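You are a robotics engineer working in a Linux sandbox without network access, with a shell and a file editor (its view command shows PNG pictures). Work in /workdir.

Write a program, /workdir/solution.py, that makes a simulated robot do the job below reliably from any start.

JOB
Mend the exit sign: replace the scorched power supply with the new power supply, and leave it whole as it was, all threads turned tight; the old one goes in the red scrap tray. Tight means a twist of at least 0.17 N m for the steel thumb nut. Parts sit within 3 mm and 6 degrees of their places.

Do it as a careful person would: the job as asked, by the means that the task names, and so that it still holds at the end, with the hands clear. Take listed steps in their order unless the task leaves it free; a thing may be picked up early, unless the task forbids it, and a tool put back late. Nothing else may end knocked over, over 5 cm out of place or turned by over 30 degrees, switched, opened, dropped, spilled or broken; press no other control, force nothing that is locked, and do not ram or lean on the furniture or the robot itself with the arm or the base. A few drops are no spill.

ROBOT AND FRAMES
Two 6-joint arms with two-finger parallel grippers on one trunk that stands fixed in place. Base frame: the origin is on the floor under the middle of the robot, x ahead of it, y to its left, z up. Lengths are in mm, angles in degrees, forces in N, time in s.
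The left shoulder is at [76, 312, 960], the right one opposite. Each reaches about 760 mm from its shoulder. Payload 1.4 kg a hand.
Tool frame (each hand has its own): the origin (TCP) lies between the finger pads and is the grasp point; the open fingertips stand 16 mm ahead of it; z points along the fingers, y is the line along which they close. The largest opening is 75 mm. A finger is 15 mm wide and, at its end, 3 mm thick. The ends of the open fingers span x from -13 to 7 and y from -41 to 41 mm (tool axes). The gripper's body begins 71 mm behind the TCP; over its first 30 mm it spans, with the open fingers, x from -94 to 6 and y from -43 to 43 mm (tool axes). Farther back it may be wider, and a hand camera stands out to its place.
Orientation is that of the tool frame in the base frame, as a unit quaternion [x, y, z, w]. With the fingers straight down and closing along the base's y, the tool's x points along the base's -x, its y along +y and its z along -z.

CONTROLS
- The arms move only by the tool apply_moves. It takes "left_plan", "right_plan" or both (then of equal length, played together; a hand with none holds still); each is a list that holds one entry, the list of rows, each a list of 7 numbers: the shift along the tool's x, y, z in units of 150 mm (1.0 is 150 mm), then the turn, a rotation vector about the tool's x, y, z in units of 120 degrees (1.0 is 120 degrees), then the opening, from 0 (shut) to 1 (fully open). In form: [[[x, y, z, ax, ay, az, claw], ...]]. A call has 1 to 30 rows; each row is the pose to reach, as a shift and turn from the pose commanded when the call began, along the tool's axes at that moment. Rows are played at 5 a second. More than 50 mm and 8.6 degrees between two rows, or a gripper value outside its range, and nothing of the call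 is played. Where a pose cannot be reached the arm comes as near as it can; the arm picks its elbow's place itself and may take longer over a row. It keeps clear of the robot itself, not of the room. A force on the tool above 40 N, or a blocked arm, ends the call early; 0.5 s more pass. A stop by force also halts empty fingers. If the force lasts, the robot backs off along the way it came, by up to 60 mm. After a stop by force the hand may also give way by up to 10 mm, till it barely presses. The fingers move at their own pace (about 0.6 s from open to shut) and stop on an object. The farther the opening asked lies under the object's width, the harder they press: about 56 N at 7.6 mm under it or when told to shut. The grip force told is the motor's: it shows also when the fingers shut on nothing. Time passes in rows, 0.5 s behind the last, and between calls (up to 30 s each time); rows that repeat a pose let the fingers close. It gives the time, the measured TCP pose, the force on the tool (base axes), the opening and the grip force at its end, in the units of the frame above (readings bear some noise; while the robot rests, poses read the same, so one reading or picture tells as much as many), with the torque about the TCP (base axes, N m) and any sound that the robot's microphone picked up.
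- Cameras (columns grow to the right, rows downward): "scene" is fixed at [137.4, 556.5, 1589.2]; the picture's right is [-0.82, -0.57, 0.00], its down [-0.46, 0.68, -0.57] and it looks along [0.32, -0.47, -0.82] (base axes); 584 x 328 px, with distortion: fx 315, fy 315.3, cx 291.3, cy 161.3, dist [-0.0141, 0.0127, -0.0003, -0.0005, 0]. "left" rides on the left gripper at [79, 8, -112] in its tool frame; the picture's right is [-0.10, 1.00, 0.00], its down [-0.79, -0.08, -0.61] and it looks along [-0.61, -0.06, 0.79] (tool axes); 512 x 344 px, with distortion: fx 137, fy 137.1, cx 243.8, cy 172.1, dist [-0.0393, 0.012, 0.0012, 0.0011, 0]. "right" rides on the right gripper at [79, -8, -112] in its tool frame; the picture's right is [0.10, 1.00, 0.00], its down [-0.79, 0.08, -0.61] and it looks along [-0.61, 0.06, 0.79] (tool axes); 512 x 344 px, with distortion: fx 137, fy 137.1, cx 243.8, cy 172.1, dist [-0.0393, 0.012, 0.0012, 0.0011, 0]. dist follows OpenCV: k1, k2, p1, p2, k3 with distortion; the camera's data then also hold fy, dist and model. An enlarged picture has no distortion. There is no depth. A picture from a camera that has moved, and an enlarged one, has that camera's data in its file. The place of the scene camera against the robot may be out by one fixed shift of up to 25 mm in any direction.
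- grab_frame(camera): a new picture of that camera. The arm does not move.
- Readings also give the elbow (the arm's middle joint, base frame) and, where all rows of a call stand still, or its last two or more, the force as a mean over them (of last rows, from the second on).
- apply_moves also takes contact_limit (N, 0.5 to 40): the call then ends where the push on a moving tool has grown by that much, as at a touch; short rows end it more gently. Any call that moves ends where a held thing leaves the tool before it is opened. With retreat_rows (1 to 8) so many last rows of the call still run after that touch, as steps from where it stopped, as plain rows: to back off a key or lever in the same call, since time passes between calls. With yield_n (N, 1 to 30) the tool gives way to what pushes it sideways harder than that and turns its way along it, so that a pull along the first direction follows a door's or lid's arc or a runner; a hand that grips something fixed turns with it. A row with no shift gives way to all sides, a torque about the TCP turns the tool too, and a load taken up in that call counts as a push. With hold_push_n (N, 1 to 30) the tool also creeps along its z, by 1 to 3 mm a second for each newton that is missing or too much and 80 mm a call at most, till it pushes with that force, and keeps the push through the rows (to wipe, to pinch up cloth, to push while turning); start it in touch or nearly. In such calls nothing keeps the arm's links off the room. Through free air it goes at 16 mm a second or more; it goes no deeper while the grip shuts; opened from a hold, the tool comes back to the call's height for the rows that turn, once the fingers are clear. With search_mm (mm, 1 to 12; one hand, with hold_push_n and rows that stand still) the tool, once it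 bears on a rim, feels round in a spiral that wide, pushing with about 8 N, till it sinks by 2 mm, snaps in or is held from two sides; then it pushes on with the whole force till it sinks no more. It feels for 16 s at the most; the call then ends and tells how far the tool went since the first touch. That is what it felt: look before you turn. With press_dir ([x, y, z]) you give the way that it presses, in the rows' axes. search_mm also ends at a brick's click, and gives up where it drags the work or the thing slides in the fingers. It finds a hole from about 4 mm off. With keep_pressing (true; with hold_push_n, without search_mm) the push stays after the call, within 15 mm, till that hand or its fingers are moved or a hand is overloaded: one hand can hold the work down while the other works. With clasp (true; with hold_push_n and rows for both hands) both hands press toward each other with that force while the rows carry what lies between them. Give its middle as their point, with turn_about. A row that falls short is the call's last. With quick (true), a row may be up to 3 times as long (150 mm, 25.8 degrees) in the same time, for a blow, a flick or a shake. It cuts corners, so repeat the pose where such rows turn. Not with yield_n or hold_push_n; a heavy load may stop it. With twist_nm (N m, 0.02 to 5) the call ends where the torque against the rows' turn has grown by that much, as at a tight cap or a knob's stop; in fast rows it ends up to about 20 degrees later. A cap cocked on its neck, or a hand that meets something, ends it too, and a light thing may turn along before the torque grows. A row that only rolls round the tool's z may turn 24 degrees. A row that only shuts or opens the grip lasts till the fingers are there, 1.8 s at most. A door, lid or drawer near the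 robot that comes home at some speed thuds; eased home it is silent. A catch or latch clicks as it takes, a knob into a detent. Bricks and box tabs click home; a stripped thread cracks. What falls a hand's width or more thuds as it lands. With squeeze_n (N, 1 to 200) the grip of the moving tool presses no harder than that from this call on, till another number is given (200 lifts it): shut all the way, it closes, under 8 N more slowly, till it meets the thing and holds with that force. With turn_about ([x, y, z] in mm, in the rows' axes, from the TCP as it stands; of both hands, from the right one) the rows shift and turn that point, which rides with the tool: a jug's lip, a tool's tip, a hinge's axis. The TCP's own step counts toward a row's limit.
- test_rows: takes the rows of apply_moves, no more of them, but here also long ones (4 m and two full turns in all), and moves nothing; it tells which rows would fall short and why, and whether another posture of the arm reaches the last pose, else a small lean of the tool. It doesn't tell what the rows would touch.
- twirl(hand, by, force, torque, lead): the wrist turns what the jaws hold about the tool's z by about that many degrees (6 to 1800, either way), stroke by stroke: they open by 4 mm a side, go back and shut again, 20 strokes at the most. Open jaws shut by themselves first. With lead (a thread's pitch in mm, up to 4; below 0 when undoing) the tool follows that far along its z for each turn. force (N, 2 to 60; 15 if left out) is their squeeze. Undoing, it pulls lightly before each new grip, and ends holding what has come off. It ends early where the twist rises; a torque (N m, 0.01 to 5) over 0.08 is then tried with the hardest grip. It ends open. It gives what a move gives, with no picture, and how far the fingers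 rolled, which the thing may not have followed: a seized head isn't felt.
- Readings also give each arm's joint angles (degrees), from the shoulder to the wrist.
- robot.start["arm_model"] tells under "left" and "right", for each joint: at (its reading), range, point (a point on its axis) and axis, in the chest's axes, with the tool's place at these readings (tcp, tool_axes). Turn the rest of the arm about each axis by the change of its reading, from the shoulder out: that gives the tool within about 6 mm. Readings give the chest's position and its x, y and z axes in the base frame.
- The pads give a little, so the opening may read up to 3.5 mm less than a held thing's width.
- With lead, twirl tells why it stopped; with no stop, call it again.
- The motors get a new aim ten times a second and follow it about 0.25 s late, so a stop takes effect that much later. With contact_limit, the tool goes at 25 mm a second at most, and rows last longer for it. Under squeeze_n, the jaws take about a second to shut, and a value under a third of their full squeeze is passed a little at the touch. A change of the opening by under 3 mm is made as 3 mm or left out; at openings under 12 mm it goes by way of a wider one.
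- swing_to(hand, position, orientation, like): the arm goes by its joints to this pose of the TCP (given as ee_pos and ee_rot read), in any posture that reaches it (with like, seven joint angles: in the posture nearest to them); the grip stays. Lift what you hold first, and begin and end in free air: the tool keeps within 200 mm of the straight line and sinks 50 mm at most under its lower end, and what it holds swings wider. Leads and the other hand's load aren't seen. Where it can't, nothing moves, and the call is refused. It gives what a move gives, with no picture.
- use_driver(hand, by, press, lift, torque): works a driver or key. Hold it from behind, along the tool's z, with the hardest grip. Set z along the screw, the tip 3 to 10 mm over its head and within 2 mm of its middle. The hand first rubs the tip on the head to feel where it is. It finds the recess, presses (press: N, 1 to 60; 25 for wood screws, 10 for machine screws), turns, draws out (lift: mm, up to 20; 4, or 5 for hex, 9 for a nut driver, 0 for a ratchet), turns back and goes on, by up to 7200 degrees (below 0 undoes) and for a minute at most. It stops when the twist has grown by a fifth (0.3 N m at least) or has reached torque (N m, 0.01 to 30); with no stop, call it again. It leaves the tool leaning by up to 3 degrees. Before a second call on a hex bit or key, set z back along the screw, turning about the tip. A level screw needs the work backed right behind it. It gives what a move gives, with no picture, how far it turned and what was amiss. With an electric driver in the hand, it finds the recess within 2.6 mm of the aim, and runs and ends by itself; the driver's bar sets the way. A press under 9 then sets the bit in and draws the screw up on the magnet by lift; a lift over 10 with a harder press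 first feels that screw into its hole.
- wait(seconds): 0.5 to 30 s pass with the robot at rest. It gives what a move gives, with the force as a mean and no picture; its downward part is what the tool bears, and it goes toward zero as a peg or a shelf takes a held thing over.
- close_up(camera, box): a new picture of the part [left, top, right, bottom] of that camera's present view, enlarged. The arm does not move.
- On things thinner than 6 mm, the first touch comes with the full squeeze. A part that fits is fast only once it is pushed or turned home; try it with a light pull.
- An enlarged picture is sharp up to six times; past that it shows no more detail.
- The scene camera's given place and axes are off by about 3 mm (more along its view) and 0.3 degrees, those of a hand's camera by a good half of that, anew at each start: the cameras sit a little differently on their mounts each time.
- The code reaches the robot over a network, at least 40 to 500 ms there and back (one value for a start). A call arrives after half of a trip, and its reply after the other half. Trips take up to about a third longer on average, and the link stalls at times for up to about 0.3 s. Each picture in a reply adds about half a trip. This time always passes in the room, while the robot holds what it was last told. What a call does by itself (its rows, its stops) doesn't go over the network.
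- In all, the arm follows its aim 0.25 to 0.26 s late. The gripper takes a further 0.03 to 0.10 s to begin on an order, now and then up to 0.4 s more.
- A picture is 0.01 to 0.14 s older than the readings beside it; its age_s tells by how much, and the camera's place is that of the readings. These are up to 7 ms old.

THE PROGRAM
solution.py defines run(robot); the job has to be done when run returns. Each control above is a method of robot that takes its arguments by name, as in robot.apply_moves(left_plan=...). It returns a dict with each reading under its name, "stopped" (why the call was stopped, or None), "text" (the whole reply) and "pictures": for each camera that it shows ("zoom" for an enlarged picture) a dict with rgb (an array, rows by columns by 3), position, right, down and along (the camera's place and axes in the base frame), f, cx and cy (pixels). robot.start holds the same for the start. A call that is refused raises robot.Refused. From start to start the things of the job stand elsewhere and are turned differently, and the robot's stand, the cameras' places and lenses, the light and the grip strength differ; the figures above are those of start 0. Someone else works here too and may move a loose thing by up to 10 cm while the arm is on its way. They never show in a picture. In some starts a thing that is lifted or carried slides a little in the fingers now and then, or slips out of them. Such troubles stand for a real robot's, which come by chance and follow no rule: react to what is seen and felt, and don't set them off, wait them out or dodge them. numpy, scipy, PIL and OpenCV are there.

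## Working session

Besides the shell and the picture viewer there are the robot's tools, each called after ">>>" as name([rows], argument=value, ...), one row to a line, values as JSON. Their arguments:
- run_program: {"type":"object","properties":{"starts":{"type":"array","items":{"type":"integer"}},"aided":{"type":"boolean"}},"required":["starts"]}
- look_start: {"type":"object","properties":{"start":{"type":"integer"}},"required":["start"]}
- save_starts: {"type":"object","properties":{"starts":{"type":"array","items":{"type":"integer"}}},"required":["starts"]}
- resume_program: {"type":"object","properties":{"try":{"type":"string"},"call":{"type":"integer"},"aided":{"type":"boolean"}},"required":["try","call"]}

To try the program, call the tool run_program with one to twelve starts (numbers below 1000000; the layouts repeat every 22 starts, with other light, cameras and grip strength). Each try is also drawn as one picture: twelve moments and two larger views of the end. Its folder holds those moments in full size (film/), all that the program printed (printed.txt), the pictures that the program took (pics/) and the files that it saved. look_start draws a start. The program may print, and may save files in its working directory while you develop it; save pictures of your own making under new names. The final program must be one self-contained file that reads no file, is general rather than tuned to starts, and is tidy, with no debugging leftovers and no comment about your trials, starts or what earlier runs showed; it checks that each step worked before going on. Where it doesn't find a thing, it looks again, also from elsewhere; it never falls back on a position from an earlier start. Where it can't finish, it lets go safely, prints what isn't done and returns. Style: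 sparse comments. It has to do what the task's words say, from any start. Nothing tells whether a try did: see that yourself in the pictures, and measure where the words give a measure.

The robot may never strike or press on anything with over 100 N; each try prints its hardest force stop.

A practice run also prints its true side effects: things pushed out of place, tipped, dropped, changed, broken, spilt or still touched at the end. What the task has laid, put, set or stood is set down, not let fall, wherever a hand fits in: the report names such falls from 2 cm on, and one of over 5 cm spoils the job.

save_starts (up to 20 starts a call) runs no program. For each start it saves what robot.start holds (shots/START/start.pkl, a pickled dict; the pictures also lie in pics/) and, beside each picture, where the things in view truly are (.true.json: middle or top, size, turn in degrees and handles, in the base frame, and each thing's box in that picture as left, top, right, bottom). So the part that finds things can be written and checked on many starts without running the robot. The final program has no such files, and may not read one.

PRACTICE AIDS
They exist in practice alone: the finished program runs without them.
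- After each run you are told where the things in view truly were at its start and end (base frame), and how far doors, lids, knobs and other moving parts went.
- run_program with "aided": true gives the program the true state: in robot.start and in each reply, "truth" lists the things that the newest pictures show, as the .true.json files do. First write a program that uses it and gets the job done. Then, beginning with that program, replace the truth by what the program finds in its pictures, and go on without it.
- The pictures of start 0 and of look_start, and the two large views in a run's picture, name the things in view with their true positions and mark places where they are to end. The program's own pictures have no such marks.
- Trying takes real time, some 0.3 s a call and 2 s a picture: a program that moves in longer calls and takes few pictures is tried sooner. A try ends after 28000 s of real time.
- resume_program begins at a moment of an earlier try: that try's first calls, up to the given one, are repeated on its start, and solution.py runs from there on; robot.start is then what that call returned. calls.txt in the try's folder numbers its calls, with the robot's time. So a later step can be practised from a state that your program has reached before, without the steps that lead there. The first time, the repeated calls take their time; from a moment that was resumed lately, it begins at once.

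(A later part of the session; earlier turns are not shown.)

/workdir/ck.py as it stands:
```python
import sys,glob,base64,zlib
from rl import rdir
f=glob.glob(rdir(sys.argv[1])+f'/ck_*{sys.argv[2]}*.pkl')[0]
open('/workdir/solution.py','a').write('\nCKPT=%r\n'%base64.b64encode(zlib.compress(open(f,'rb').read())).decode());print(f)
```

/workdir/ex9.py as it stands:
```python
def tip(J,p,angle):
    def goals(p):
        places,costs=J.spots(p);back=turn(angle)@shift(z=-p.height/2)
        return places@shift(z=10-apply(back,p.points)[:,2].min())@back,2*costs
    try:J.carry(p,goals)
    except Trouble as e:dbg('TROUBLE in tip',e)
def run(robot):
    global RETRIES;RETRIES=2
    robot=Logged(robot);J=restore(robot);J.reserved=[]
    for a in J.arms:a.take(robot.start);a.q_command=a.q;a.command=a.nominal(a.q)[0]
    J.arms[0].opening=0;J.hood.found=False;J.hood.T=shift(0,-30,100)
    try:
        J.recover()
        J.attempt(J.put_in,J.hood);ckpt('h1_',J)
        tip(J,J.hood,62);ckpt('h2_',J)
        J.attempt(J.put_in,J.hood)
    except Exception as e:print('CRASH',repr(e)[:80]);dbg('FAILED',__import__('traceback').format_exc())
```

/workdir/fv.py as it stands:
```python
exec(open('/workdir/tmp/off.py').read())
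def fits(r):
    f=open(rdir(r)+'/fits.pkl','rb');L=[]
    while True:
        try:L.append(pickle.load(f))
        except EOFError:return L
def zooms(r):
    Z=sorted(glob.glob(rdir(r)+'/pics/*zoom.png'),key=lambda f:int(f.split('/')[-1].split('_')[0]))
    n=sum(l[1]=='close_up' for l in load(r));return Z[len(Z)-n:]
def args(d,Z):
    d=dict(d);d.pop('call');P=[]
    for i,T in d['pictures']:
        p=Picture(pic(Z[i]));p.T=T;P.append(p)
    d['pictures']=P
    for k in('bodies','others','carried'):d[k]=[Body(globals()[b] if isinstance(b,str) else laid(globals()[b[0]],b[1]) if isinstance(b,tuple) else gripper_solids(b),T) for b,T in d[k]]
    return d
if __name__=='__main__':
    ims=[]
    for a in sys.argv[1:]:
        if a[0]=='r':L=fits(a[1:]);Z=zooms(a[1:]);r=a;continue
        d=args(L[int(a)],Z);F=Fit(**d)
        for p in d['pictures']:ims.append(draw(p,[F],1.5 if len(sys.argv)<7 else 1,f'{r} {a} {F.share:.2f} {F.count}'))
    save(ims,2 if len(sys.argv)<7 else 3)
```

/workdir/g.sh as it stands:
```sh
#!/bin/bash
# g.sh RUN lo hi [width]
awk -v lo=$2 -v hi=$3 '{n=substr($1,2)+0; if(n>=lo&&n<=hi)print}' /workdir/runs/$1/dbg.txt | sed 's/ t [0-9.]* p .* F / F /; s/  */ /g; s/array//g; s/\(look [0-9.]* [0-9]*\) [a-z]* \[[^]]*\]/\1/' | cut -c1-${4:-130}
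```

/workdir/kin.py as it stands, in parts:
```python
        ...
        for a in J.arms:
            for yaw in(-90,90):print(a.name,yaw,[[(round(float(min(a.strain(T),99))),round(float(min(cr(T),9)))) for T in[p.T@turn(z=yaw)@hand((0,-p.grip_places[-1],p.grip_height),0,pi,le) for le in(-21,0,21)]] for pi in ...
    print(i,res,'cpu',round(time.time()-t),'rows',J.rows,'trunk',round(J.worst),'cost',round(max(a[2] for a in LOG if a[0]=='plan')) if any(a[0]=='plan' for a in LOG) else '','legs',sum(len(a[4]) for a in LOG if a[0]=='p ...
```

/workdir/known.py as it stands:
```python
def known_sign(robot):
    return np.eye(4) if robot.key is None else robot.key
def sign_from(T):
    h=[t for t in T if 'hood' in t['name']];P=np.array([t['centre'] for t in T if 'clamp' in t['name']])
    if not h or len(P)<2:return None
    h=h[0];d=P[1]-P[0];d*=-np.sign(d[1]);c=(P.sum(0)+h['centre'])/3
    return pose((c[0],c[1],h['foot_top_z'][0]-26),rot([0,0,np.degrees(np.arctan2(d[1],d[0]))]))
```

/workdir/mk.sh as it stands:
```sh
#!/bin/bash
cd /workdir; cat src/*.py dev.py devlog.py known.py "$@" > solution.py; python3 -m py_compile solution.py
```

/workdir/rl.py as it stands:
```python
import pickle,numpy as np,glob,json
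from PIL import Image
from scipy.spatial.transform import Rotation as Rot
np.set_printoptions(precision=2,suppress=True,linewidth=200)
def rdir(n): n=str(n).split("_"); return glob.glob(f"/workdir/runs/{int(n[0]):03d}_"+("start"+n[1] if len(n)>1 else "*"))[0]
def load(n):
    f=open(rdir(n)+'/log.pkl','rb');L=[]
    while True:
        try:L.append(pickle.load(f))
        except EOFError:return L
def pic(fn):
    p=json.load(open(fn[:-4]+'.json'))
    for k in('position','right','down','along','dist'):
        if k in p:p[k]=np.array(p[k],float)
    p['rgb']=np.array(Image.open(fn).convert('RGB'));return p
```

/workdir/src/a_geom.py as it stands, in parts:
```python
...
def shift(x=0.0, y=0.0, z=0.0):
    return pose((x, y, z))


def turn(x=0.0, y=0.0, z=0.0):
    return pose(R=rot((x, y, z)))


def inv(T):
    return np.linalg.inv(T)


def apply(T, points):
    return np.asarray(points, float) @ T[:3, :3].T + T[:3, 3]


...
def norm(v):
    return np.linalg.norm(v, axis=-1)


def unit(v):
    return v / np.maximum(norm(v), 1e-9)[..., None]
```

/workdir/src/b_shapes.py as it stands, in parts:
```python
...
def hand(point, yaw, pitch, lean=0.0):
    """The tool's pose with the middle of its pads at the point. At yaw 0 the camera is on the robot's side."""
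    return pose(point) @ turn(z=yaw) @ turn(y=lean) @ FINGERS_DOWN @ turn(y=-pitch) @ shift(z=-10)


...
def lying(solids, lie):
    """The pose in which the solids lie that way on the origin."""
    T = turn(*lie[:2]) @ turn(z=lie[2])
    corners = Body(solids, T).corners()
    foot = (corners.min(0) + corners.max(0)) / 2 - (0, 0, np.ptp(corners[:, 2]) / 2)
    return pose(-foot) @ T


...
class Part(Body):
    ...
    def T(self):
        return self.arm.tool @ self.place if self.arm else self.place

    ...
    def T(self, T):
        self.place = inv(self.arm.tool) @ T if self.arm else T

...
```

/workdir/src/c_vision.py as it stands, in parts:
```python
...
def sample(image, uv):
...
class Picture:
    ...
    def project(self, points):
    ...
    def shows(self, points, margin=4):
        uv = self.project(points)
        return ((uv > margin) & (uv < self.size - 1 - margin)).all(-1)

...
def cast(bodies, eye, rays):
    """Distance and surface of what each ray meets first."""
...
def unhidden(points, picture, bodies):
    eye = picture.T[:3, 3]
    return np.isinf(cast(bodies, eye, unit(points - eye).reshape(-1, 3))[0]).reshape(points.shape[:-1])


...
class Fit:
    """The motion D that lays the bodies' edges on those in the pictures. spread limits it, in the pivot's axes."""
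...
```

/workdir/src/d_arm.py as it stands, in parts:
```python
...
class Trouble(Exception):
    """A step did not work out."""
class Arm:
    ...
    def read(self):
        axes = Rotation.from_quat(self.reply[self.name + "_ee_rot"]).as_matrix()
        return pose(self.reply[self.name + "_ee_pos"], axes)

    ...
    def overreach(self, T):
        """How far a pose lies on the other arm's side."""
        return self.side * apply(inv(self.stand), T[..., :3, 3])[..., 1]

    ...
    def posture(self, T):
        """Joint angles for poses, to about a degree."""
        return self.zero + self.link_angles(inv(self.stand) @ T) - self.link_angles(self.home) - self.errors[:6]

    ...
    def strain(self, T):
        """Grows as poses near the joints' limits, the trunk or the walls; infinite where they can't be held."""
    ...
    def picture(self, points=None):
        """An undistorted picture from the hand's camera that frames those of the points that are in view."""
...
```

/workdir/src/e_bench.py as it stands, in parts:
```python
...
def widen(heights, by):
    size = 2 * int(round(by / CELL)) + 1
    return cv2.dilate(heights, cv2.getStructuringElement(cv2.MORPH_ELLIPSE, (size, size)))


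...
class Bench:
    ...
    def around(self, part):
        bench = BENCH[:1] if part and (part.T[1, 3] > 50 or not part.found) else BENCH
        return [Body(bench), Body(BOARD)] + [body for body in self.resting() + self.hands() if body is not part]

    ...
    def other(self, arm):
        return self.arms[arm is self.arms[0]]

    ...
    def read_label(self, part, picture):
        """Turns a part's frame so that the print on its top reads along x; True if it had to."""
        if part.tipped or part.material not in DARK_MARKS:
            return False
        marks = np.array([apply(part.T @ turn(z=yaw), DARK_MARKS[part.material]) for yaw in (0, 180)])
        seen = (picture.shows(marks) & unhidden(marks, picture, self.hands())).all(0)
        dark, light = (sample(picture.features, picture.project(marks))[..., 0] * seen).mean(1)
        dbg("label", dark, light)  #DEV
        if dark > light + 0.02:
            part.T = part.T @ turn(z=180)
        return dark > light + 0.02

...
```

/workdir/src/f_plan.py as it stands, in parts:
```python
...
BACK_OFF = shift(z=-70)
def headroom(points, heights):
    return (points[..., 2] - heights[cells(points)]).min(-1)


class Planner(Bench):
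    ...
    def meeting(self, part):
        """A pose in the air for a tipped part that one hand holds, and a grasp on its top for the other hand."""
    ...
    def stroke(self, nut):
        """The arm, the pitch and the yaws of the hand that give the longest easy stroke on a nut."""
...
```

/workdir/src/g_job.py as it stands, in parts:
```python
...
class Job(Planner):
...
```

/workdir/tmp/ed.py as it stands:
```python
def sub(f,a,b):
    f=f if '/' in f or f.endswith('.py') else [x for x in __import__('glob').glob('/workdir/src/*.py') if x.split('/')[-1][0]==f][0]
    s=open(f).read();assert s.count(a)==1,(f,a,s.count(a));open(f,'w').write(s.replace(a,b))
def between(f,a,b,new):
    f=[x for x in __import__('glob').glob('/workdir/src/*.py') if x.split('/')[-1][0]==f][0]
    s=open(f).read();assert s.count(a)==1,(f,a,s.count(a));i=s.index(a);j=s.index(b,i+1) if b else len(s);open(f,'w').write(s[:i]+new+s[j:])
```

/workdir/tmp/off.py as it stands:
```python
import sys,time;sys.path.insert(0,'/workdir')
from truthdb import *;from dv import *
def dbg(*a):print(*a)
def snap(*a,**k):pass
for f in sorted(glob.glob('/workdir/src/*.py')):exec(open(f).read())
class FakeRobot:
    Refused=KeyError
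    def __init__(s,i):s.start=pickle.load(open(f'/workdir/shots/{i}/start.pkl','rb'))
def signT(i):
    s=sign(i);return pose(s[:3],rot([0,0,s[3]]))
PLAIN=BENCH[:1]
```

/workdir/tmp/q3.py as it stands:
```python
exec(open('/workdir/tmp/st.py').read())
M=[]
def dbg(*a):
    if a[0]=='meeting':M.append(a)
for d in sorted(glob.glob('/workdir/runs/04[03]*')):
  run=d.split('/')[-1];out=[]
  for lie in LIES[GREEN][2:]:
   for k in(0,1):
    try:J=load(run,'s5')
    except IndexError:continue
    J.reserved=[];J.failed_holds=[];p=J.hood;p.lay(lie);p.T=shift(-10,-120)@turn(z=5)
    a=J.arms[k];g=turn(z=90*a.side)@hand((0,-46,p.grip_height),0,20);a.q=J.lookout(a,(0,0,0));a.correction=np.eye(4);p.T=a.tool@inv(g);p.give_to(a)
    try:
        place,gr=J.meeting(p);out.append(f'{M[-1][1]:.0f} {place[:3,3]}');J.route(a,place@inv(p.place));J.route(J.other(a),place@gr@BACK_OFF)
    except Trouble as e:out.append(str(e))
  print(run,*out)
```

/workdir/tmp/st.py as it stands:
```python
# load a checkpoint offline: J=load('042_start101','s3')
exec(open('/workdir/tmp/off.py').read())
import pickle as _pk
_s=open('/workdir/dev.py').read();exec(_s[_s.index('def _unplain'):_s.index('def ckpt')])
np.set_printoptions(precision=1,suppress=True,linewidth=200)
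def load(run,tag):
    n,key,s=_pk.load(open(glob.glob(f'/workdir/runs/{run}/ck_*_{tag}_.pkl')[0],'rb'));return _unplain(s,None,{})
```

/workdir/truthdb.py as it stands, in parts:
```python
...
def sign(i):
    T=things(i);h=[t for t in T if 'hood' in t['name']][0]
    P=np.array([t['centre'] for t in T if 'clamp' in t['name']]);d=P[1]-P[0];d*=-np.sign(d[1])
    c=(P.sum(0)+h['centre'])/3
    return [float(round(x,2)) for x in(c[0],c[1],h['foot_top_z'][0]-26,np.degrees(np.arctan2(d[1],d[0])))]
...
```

```bash
cd /workdir && cat > tmp/e5.py <<'E'
exec(open('/workdir/tmp/ed.py').read())
between('f','    def meeting(self, part):','    def stroke(','''    def meeting(self, part):
        """A pose in the air for a tipped part that one hand holds, and a grasp on its top for the other hand."""
        def effort(arm, tools):
            return arm.strain(tools) + arm.strain(tools @ BACK_OFF) + np.maximum(arm.overreach(tools), 0) / 20

        giver, taker, held = part.arm, self.other(part.arm), inv(part.place)
        crowding, heights = self.crowding(part), widen(self.heights(), 24)
        middles = np.array([shift(x, y, z) for x in range(-300, 101, 80) for y in (-120, -60) for z in (140, 210)])
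        turns = np.array([turn(z=yaw) @ turn(y=slope) @ turn(roll) for yaw in range(0, 360, 18)
                          for slope in range(-72, 73, 18) for roll in range(-126, 127, 18)])
        places = (middles[:, None] @ turns).reshape(-1, 4, 4)
        places = places[np.isfinite(giver.strain(places @ held))]
        pads = -20 * np.sign(held[0, 3]), 0, part.upright_grip[0]
        grasps = [lying(part.shape, part.lie) @ hand(pads, yaw, pitch) for yaw in (-90, 90) for pitch in (5, 20, 28)]
        costs = effort(giver, places @ held) + [effort(taker, places @ grasp) for grasp in grasps]
        costs += (places[:, 2, 3] - places[:, 1, 3]) / 60
        for hold, k in zip(*np.unravel_index(costs.argsort(None)[:np.isfinite(costs).sum()], costs.shape)):
            hands = (giver, places[k] @ held), (taker, places[k] @ grasps[hold])
            crowded = any(crowding(arm, T) for arm, tool in hands for T in (tool, tool @ BACK_OFF))
            if not crowded and headroom(apply(places[k], part.points), heights) > 20:
                dbg("meeting", costs[hold, k], places[k][:3, 3], places[k][:3, 0], [arm.posture(tool).round() for arm, tool in hands])  #DEV
                return places[k], grasps[hold]
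        raise Trouble(f"there is no way to right the {part.name}")

''')
E
python3 tmp/e5.py; sed -i "s/{place\[:3,3\]}'/{place[:3,3]} {place[2,0]:.1f}'/" tmp/q3.py; python3 tmp/q3.py 2>&1 | cut -c1-220; sed -i 's/min(cr(T),9)/min(cr(a,T),9)/' kin.py; V=plan,TROUBLE python3 kin.py 11 1 5 | tail -8 | cut -c1-250
```

```text
040_start58 4 [100. -60. 210.] -0.3 5 [100. -60. 210.] 0.3
040_start61 4 [-300.  -60.  140.] -0.3 5 [-300. -120.  140.] 0.3
040_start62 5 [100. -60. 210.] -0.3 5 [100. -60. 210.] 0.3
040_start64 5 [100. -60. 210.] -0.3 5 [ 20. -60. 210.] 0.3
040_start65 6 [ 20. -60. 210.] -0.3 5 [ 20. -60. 210.] 0.3
040_start66 5 [100. -60. 210.] -0.3 4 [100. -60. 210.] 0.3
040_start67 6 [100. -60. 210.] -0.3 4 [ 20. -60. 140.] 0.3
040_start68 4 [100. -60. 210.] -0.3 5 [100. -60. 210.] 0.3
040_start71
040_start74 4 [ 20. -60. 210.] -0.3 5 [ 20. -60. 210.] 0.3
043_start101 5 [-300.  -60.  140.] -0.3 4 [-300.  -60.  210.] -0.3
043_start102 4 [100. -60. 210.] -0.3 5 [100. -60. 210.] 0.3
043_start103 4 [100. -60. 210.] -0.3 5 [ 20. -60. 140.] 0.3
043_start104 5 [100. -60. 210.] -0.3 5 [ 20. -60. 210.] 0.3
043_start105 4 [-300.  -60.  140.] -0.3 5 [-300. -120.  140.] 0.3
043_start106 5 [100. -60. 210.] -0.3 5 [100. -60. 210.] 0.3
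043_start107 4 [-140.  -60.  140.] -0.3 4 [-220.  -60.  210.] 0.0
043_start108 6 [100. -60. 210.] -0.3 5 [ 20. -60. 210.] 0.3
043_start109 6 [100. -60. 210.] -0.3 6 [ 20. -60. 210.] 0.3
043_start110 5 [100. -60. 210.] -0.3 4 [100. -60. 210.] 0.3
  TROUBLE Trouble('')
  TROUBLE Trouble('there is no way to move the new supply')
  TROUBLE Trouble('there is no way to move the new supply')
left -90 [[(0,9),(99,9),(99,9)],[(99,9),(99,9),(99,9)],[(99,9),(99,9),(99,9)],[(99,9),(99,9),(99,9)]]
left 90 [[(99,9),(99,9),(99,9)],[(99,9),(99,9),(0,9)],[(99,9),(99,9),(0,9)],[(99,9),(99,9),(0,9)]]
right -90 [[(99,9),(99,9),(99,9)],[(99,9),(99,9),(99,9)],[(99,9),(99,9),(99,9)],[(99,9),(99,9),(99,9)]]
right 90 [[(99,9),(99,9),(99,9)],[(99,9),(99,9),(99,9)],[(99,9),(99,9),(99,9)],[(99,9),(99,9),(99,9)]]
5 FAILED put in the new supply['put_in', 'carry', 'plan'] cpu 63 rows 946 trunk 86 cost 26 legs 12 zmax 288 ['moved new supply [-298.  124.] -166 (0, 0, 0)', "Trouble('')", "Trouble('there is no way to move the new supply')"]
```

```bash
cd /workdir && sed -i 's/tip(J,J.hood,62)/tip(J,J.hood,-62)/' ex9.py && ./mk.sh ex9.py && python3 ck.py 43_106 s5
```

```text
/workdir/runs/043_start106/ck_131_s5_.pkl
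```

>>> resume_program(try="043_start106", call=138, aided=true)

```text
start 106: the program ran to its end; ended at 749 s after 82 calls; force stops 0; side effects: none; picture: runs/046_start106/film.png
truly, at the start (base frame, mm): green sign hood middle [527.0, 93.0, 784.0], turned -88.0 degrees; black end clamp middle [522.0, 220.0, 786.0], turned -88.0 degrees; black end clamp middle [532.0, -35.0, 786.0], turned 92.0 degrees; new power supply middle [608.0, 331.0, 752.0], turned -102.0 degrees; steel thumb nut middle [522.0, 226.0, 814.0], turned -88.0 degrees; steel thumb nut middle [532.0, -41.0, 814.0], turned -88.0 degrees; scrap tray top [492.0, -184.0, 744.0], turned -78.0 degrees; blue plug lead middle [390.0, 520.0, 743.0]; red plug lead middle [386.0, 635.0, 743.0]; blue barrel plug middle [478.0, 490.0, 747.0], turned -88.0 degrees; blue barrel plug middle [475.0, 556.0, 747.0], turned -88.0 degrees; red scrap tray middle [492.0, -184.0, 755.0], turned -78.0 degrees; red barrel plug middle [474.0, 605.0, 747.0], turned -88.0 degrees; red barrel plug middle [471.0, 671.0, 747.0], turned -88.0 degrees; exit sign leaflet middle [671.0, 51.0, 889.0], turned -85.0 degrees
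truly, at the end (base frame, mm): green sign hood middle [527.0, 93.0, 784.0], turned -88.0 degrees; black end clamp middle [509.0, 373.0, 760.0], turned -87.0 degrees; black end clamp middle [363.0, -172.0, 760.0], turned 92.0 degrees; new power supply middle [608.0, 331.0, 752.0], turned -102.0 degrees; steel thumb nut middle [511.0, 312.0, 747.0], turned -172.0 degrees; steel thumb nut middle [393.0, -108.0, 747.0], turned -85.0 degrees; scrap tray top [492.0, -184.0, 744.0], turned -78.0 degrees; red scrap tray middle [492.0, -184.0, 755.0], turned -78.0 degrees; blue plug lead middle [390.0, 520.0, 743.0]; exit sign leaflet middle [671.0, 51.0, 889.0], turned -85.0 degrees; blue barrel plug middle [475.0, 556.0, 747.0], turned -88.0 degrees
```

```bash
cd /workdir && ./g.sh 046_start106 0 999 180 | grep -v "look\|route\|arrived\|reach\|plan\|label 4\|hood 0.9" | head -50
```

```text
[0] !! start None stopped in row 8 (left hand): the held thing left the tool; the commanded pose is now the measured one None
[142] rivals [(1.53, (180, 0, 0), 0), (1.53, (180, 0, 0), -180), (1.34, (0, 0, 0), 0)]
[142] find hood [(0.81, (180, 0, 0), 98, ([ -11., -145., 0., 0., 0., 0.]))] []
[145] fit115 hood 0.89 99 [ 0.42 0.44 -0.58 0.01 0.05 -0.11]
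[147] fit117 hood 0.86 84 [ 0.39 0.04 -0.49 -0.04 0.1 -0.02]
[150] meeting 4.64 [100. -60. 210.] [ 0. 0.95 -0.31] [([ 18., 27., 134., -64., 38., 103.]), ([ 18., 36., 120., -56., 42., 98.])]
[155] handed [-0.78 0.39 2.43 0.8 0.11 0.03] F [-2.7, -0.4, 1.6] T [0.03, -0.02, 0.02] w 55.6 25.4 
[160] down [-0.65 -0.89 -0.97 0.05 0.24 0.09] F [0.6, 0.4, 2.7] T [-0.04, 0.11, -0.01] w 55.6 31.9 
[162] label 3.8 5.44
[172] down [-0.14 -2.96 -1.19 -0.41 0.03 0.07] F [-2.5, 0.1, 5.0] T [-0.04, -0.11, 0.03] w 55.6 25.9 
[174] fit133 hood 1.0 292 [-0.2 0.26 -0.2 -0.08 -0.03 0.04]
[177] label 3.94 5.47
[179] label 3.84 5.56
[181] label 3.81 5.42
[189] tap 1.01 [ 0.91 1.93 -6.49 0.45 -0.1 -0.21] [([-1.4, -1.9, 51.0], 1, 0)]
[191] sunk 7.69 [-0.07 0.39 0.19 0.32 -0.02 0.06]
[192] down [ 1.1 0.08 0.34 0.03 -0.08 0.02] F [2.5, -1.0, 3.0] T [0.06, 0.17, -0.03] w 55.6 26.4 
[194] seated [ 0.98 0.06 0.31 -0.05 0.01 0.05] [([-0.3, 0.0, 44.0], 0, 0)]
[194] CKPT h1_
[199] TROUBLE in tip the hood lies the other way round
[199] CKPT h2_
[202] fit153 hood 0.41 104 [ 0.41 0.1 -0.58 -0.04 -0.28 -0.02]
[203] fit155 hood 0.41 101 [ 0.5 0.14 -0.6 -0.04 -0.3 -0.01]
[203] TROUBLE the hood is not where it was
[212] find hood [(0.96, (0, 0, 0), 161, ([-0., 1., 25., 0., 0., 0.]))] [([-0.3, 0.0, 44.0], 0, 0)]
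```

```bash
cd /workdir && ./g.sh 046_start106 194 199 180 | grep "label\|hood"; python3 fv.py r46_106 $(./g.sh 046_start106 199 199 | grep -o "fit[0-9]* hood" | grep -o "[0-9]*")
```

```text
[194] fit147 hood 0.97 232 [ 0.98 0.06 0.31 -0.05 0.01 0.05]
[194] label 4.08 5.22
[194] plan hood 15.82 22 [('right', ([36., -0., 32.]), 40, ([ 20., -153.]), -15, 75)]
[197] fit149 hood 0.98 272 [ 0.62 -0.03 0.12 -0.05 0.07 0.1 ]
[197] label 4.66 4.91
[199] fit151 hood 0.94 155 [0.33 0. 0.05 0.2 0.18 0.18]
[199] label 4.87 4.62
[199] TROUBLE in tip the hood lies the other way round
[199] plan hood 14.68 22 [('left', ([13., -0., 33.]), 20, ([-108., -126.]), 165, -105), ('left', ([-13., -0., 33.]), 20, ([0., 0.]), 0, -90)]
```

View /workdir/tmp/m1.png

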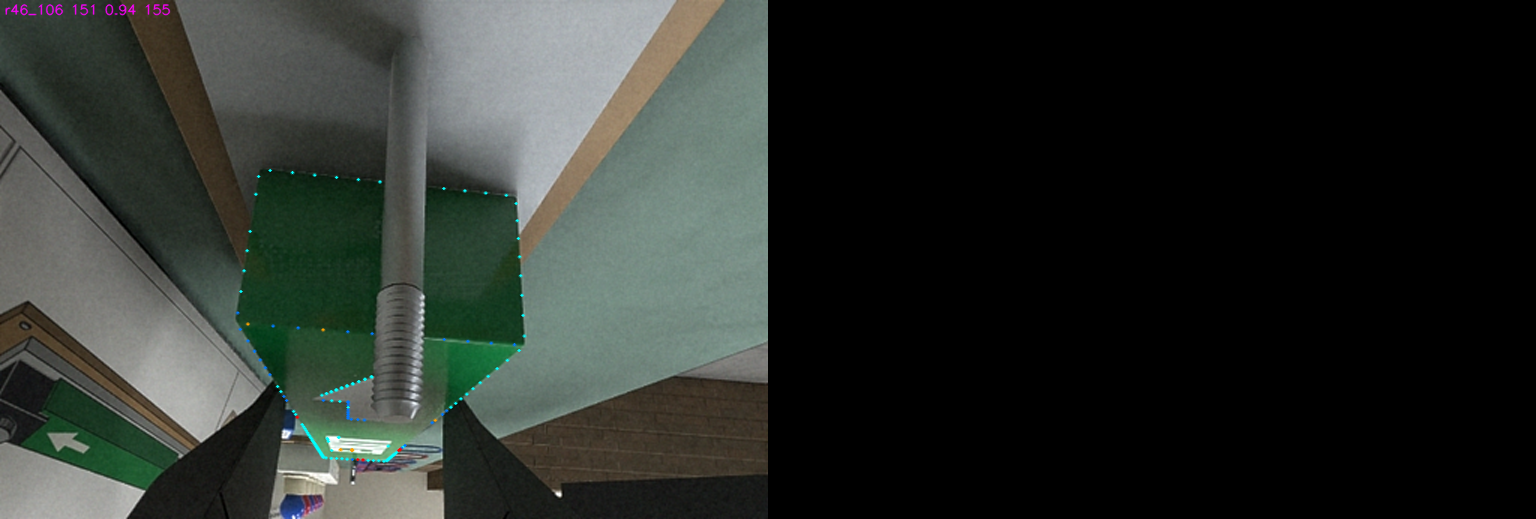

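```bash
cd /workdir && cat > tmp/e6.py <<'E'
exec(open('/workdir/tmp/ed.py').read())
sub('c','''    return np.isinf(cast(bodies, eye, unit(points - eye).reshape(-1, 3))[0]).reshape(points.shape[:-1])
''','''    return cast(bodies, eye, unit(points - eye).reshape(-1, 3))[0].reshape(points.shape[:-1]) > norm(points - eye)
''')
sub('e','''        seen = (picture.shows(marks) & unhidden(marks, picture, self.hands())).all(0)
        dark, light = (sample(picture.features, picture.project(marks))[..., 0] * seen).mean(1)
''','''        steep = unit(picture.T[:3, 3] - marks)[..., 2] > 0.3
        seen = (steep & picture.shows(marks) & unhidden(marks, picture, self.around(part))).all(0)
        dark, light = (np.log(sample(picture.rgb, picture.project(marks))[..., 0] + 6) * seen).mean(1)
''')
E
python3 tmp/e6.py; cat > tmp/q5.py <<'E'
exec(open('/workdir/fv.py').read().split("if __name__")[0])
R=[]
def dbg(*a):R.append(round(float(a[1]-a[2]),2))
J=Job(FakeRobot(0))
for r in('46_106','43_104','43_101','43_109','43_105','40_65'):
    L=fits(r);Z=zooms(r)
    for key,p in(('HOOD',J.hood),('SUPPLY',J.new)):
        R.clear()
        for d in L:
            if len(d['bodies'])==1 and d['bodies'][0][0]==key and d['within'] in(4,6,12):
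                d=args(d,Z);F=Fit(**d);p.T=F.D@d['bodies'][0].T;J.around=lambda p:d['others']
                if F.share>.52:J.read_label(p,d['pictures'][0])
        print(r,key,R)
E
python3 tmp/q5.py; cat tmp/ev.py tmp/cmp.py
```

```text
46_106 HOOD [-2.48, -1.65, -1.4, -1.65, -2.31, -2.52, -2.34, -1.82, 0.0, 0.0]
46_106 SUPPLY []
43_104 HOOD [-1.89, -2.03, -2.06, -2.0, -1.99, -1.92, -1.42]
43_104 SUPPLY [-0.12, -0.12, 0.01, -0.01, -0.3, -0.32, -0.33, -0.0, 0.0, -0.19, -0.31, -0.33, -0.33, -0.25, -0.26, -0.23]
43_101 HOOD [-1.33, -1.08, -1.13, -1.1, -0.99, -1.36, -1.03]
43_101 SUPPLY [-0.19, -0.19, -0.2, -0.2, -0.23]
43_109 HOOD [-1.86, -2.06, -1.98, -2.0, -2.22, -1.92, -1.44]
43_109 SUPPLY [-0.21, -0.24, -0.21, -0.25, -0.27, -0.28, -0.29]
43_105 HOOD [-0.04, 0.0, 0.0, 0.0, -0.55, 0.0, -0.65, -0.85]
43_105 SUPPLY [-0.28, -0.26, -0.28, -0.26, -0.19, -0.28]
40_65 HOOD [-1.34, -1.04, -1.23, -1.24, -0.9, -1.35, -1.33, -1.98, -2.11, -1.9, -1.45]
40_65 SUPPLY [-0.32, 0.0, 0.0, -0.24]
"""python3 tmp/ev.py out.pkl runs... : replays all single-picture fits"""
import sys;out=sys.argv[1];runs=sys.argv[2:];sys.argv=['x'];__name__='x'
exec(open('/workdir/fv.py').read())
def logfit(a):return 0
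res={}
for r in runs:
    L=fits(r);Z=zooms(r)
    for k,d in enumerate(L):
        b=d['bodies'][0][0]
        if isinstance(b,float):continue
        F=Fit(**args(d,Z));res[r,k]=(b,F.share,F.count,gap(d['pivot'],F.D@d['pivot']),d['within'])
pickle.dump(res,open(out,'wb'))
import pickle,numpy as np,sys
np.set_printoptions(precision=2,suppress=True,linewidth=200)
A,B=[{**pickle.load(open(f'tmp/{x}1.pkl','rb')),**pickle.load(open(f'tmp/{x}2.pkl','rb'))} for x in sys.argv[1:3]]
nm=lambda b:b if isinstance(b,str) else b[0]+'t'
for n in sorted({nm(v[0]) for v in A.values()}):
  for wide in(0,1):
    K=[k for k in A if nm(A[k][0])==n and (A[k][4]==19)==wide]
    if not K:continue
    a,b=np.array([[A[k][1],B[k][1]] for k in K]).T;d=np.array([np.linalg.norm((A[k][3]-B[k][3])[:3]) for k in K])
    print(n,wide,len(K),'old',np.percentile(a,[0,5,50,95]),'new',np.percentile(b,[0,5,50,95]),'dpos',np.percentile(d[a>.6],[50,95,100]) if (a>.6).any() else '')
print([(k[1],round(A[k][1],2).item(),round(B[k][1],2).item()) for k in A if k[0]=='39_65' and k[1] in(169,171,190,192)])
```

```bash
cd /workdir && ls && cat mk.sh fin.sh && wc -l src/* && cat ex6.py
```

```text
__pycache__
cal1.py
cal2.py
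cal3.py
ck.py
d.sh
dev.py
devlog.py
dv.py
ex1.py
ex2.py
ex3.py
ex4.py
ex5.py
ex6.py
ex7.py
ex8.py
ex9.py
exbase.py
fin.sh
fv.py
g.sh
kin.py
known.py
lib0.py
lib1.py
lint.py
mk.sh
mont.py
mt.py
old
pics
rl.py
runs
sf.py
shots
sm.py
solution.py
src
start0
t1.py
tmp
tr.py
truthdb.py
#!/bin/bash
cd /workdir; cat src/*.py dev.py devlog.py known.py "$@" > solution.py; python3 -m py_compile solution.py
#!/bin/bash
cd /workdir; cat src/*.py | grep -v '#DEV' > solution.py; python3 -m py_compile solution.py
   85 src/a_geom.py
  267 src/b_shapes.py
  202 src/c_vision.py
  280 src/d_arm.py
  286 src/e_bench.py
  198 src/f_plan.py
  438 src/g_job.py
 1756 total
def run(robot):
    robot=Logged(robot);t=_tm.process_time()
    if 'CKPT' in globals():J=restore(robot)
    else:J=Job(robot);J.step=0
    try:
        for name,*f in J.steps()[J.step:]:
            J.attempt(*f);J.step+=1;ckpt(f's{J.step}_',J);dbg('DONE',name,'cpu',_tm.process_time()-t,'time',max(a.reply['time'] for a in J.arms))
        print('done')
    except Trouble as e:print(name,e);dbg('FAILED',name,e);J.give_up()
    except Exception as e:print('CRASH',repr(e)[:80]);dbg('FAILED',__import__('traceback').format_exc())
```

```bash
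cd /workdir && cp -r src old/src_0104g && ./fin.sh && python3 lint.py; ./mk.sh ex6.py && wc solution.py && wc -c src/*
```

```text
 1857 11242 94822 solution.py
 1612 src/a_geom.py
13712 src/b_shapes.py
10583 src/c_vision.py
14321 src/d_arm.py
16147 src/e_bench.py
12391 src/f_plan.py
20365 src/g_job.py
89131 total
```

>>> run_program(starts=[111,112], aided=true)

```text
start 111: the program ran to its end; ended at 1241 s after 429 calls; force stops 0; side effects: none; picture: runs/047_start111/film.png
truly, at the start (base frame, mm): green sign hood middle [512.0, 46.0, 782.0], turned -83.0 degrees; black end clamp middle [497.0, 173.0, 785.0], turned -83.0 degrees; black end clamp middle [527.0, -81.0, 785.0], turned 97.0 degrees; new power supply middle [372.0, 361.0, 750.0], turned -148.0 degrees; steel thumb nut middle [496.0, 179.0, 813.0], turned -83.0 degrees; steel thumb nut middle [528.0, -87.0, 813.0], turned -83.0 degrees; scrap tray top [457.0, -273.0, 742.0], turned -62.0 degrees; blue plug lead middle [342.0, 462.0, 741.0]; red plug lead middle [328.0, 576.0, 741.0]; blue barrel plug middle [424.0, 505.0, 745.0], turned -83.0 degrees; blue barrel plug middle [432.0, 439.0, 745.0], turned -83.0 degrees; red barrel plug middle [418.0, 553.0, 745.0], turned -83.0 degrees; red barrel plug middle [411.0, 619.0, 745.0], turned -83.0 degrees; red scrap tray middle [457.0, -273.0, 753.0], turned -62.0 degrees; exit sign leaflet middle [658.0, 46.0, 887.0], turned -82.0 degrees
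truly, at the end (base frame, mm): green sign hood middle [512.0, 46.0, 782.0], turned -83.0 degrees; black end clamp middle [496.0, 174.0, 785.0], turned -83.0 degrees; black end clamp middle [527.0, -81.0, 785.0], turned 98.0 degrees; new power supply middle [512.0, 46.0, 771.0], turned -83.0 degrees; steel thumb nut middle [496.0, 179.0, 813.0], turned 173.0 degrees; steel thumb nut middle [528.0, -87.0, 813.0], turned -62.0 degrees; scorched power supply middle [453.0, -272.0, 754.0], turned -121.0 degrees; scrap tray top [457.0, -273.0, 742.0], turned -62.0 degrees; red scrap tray middle [457.0, -273.0, 753.0], turned -62.0 degrees; blue plug lead middle [342.0, 462.0, 741.0]; blue barrel plug middle [432.0, 439.0, 745.0], turned -83.0 degrees; blue barrel plug middle [424.0, 505.0, 745.0], turned -83.0 degrees; red barrel plug middle [418.0, 553.0, 745.0], turned -83.0 degrees; red plug lead middle [328.0, 576.0, 741.0]
done

start 112: the program ran to its end; ended at 1292 s after 402 calls; force stops 0; side effects: none; picture: runs/047_start112/film.png
truly, at the start (base frame, mm): green sign hood middle [515.0, 88.0, 792.0], turned -91.0 degrees; black end clamp middle [518.0, 216.0, 794.0], turned -91.0 degrees; black end clamp middle [512.0, -40.0, 794.0], turned 89.0 degrees; new power supply middle [534.0, 402.0, 760.0], turned -31.0 degrees; steel thumb nut middle [518.0, 222.0, 822.0], turned -91.0 degrees; steel thumb nut middle [511.0, -46.0, 822.0], turned -91.0 degrees; scrap tray top [454.0, -165.0, 752.0], turned -120.0 degrees; red scrap tray middle [454.0, -165.0, 763.0], turned -120.0 degrees; blue plug lead middle [406.0, 523.0, 751.0]; red plug lead middle [409.0, 639.0, 751.0]; blue barrel plug middle [492.0, 488.0, 755.0],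 turned -91.0 degrees; blue barrel plug middle [494.0, 554.0, 755.0], turned -92.0 degrees; red barrel plug middle [495.0, 603.0, 755.0], turned -91.0 degrees; red barrel plug middle [497.0, 669.0, 755.0], turned -92.0 degrees
truly, at the end (base frame, mm): green sign hood middle [515.0, 88.0, 792.0], turned -91.0 degrees; black end clamp middle [517.0, 216.0, 794.0], turned -91.0 degrees; black end clamp middle [512.0, -40.0, 794.0], turned 90.0 degrees; new power supply middle [515.0, 88.0, 781.0], turned -92.0 degrees; steel thumb nut middle [518.0, 222.0, 822.0], turned 158.0 degrees; steel thumb nut middle [511.0, -46.0, 822.0], turned 4.0 degrees; scorched power supply middle [442.0, -159.0, 764.0], turned -30.0 degrees; scrap tray top [454.0, -165.0, 752.0], turned -120.0 degrees; red scrap tray middle [454.0, -165.0, 763.0], turned -120.0 degrees; exit sign leaflet middle [654.0, 191.0, 897.0], turned -88.0 degrees; blue plug lead middle [406.0, 523.0, 751.0]; blue barrel plug middle [492.0, 488.0, 755.0], turned -91.0 degrees; blue barrel plug middle [494.0, 554.0, 755.0], turned -92.0 degrees
done
```

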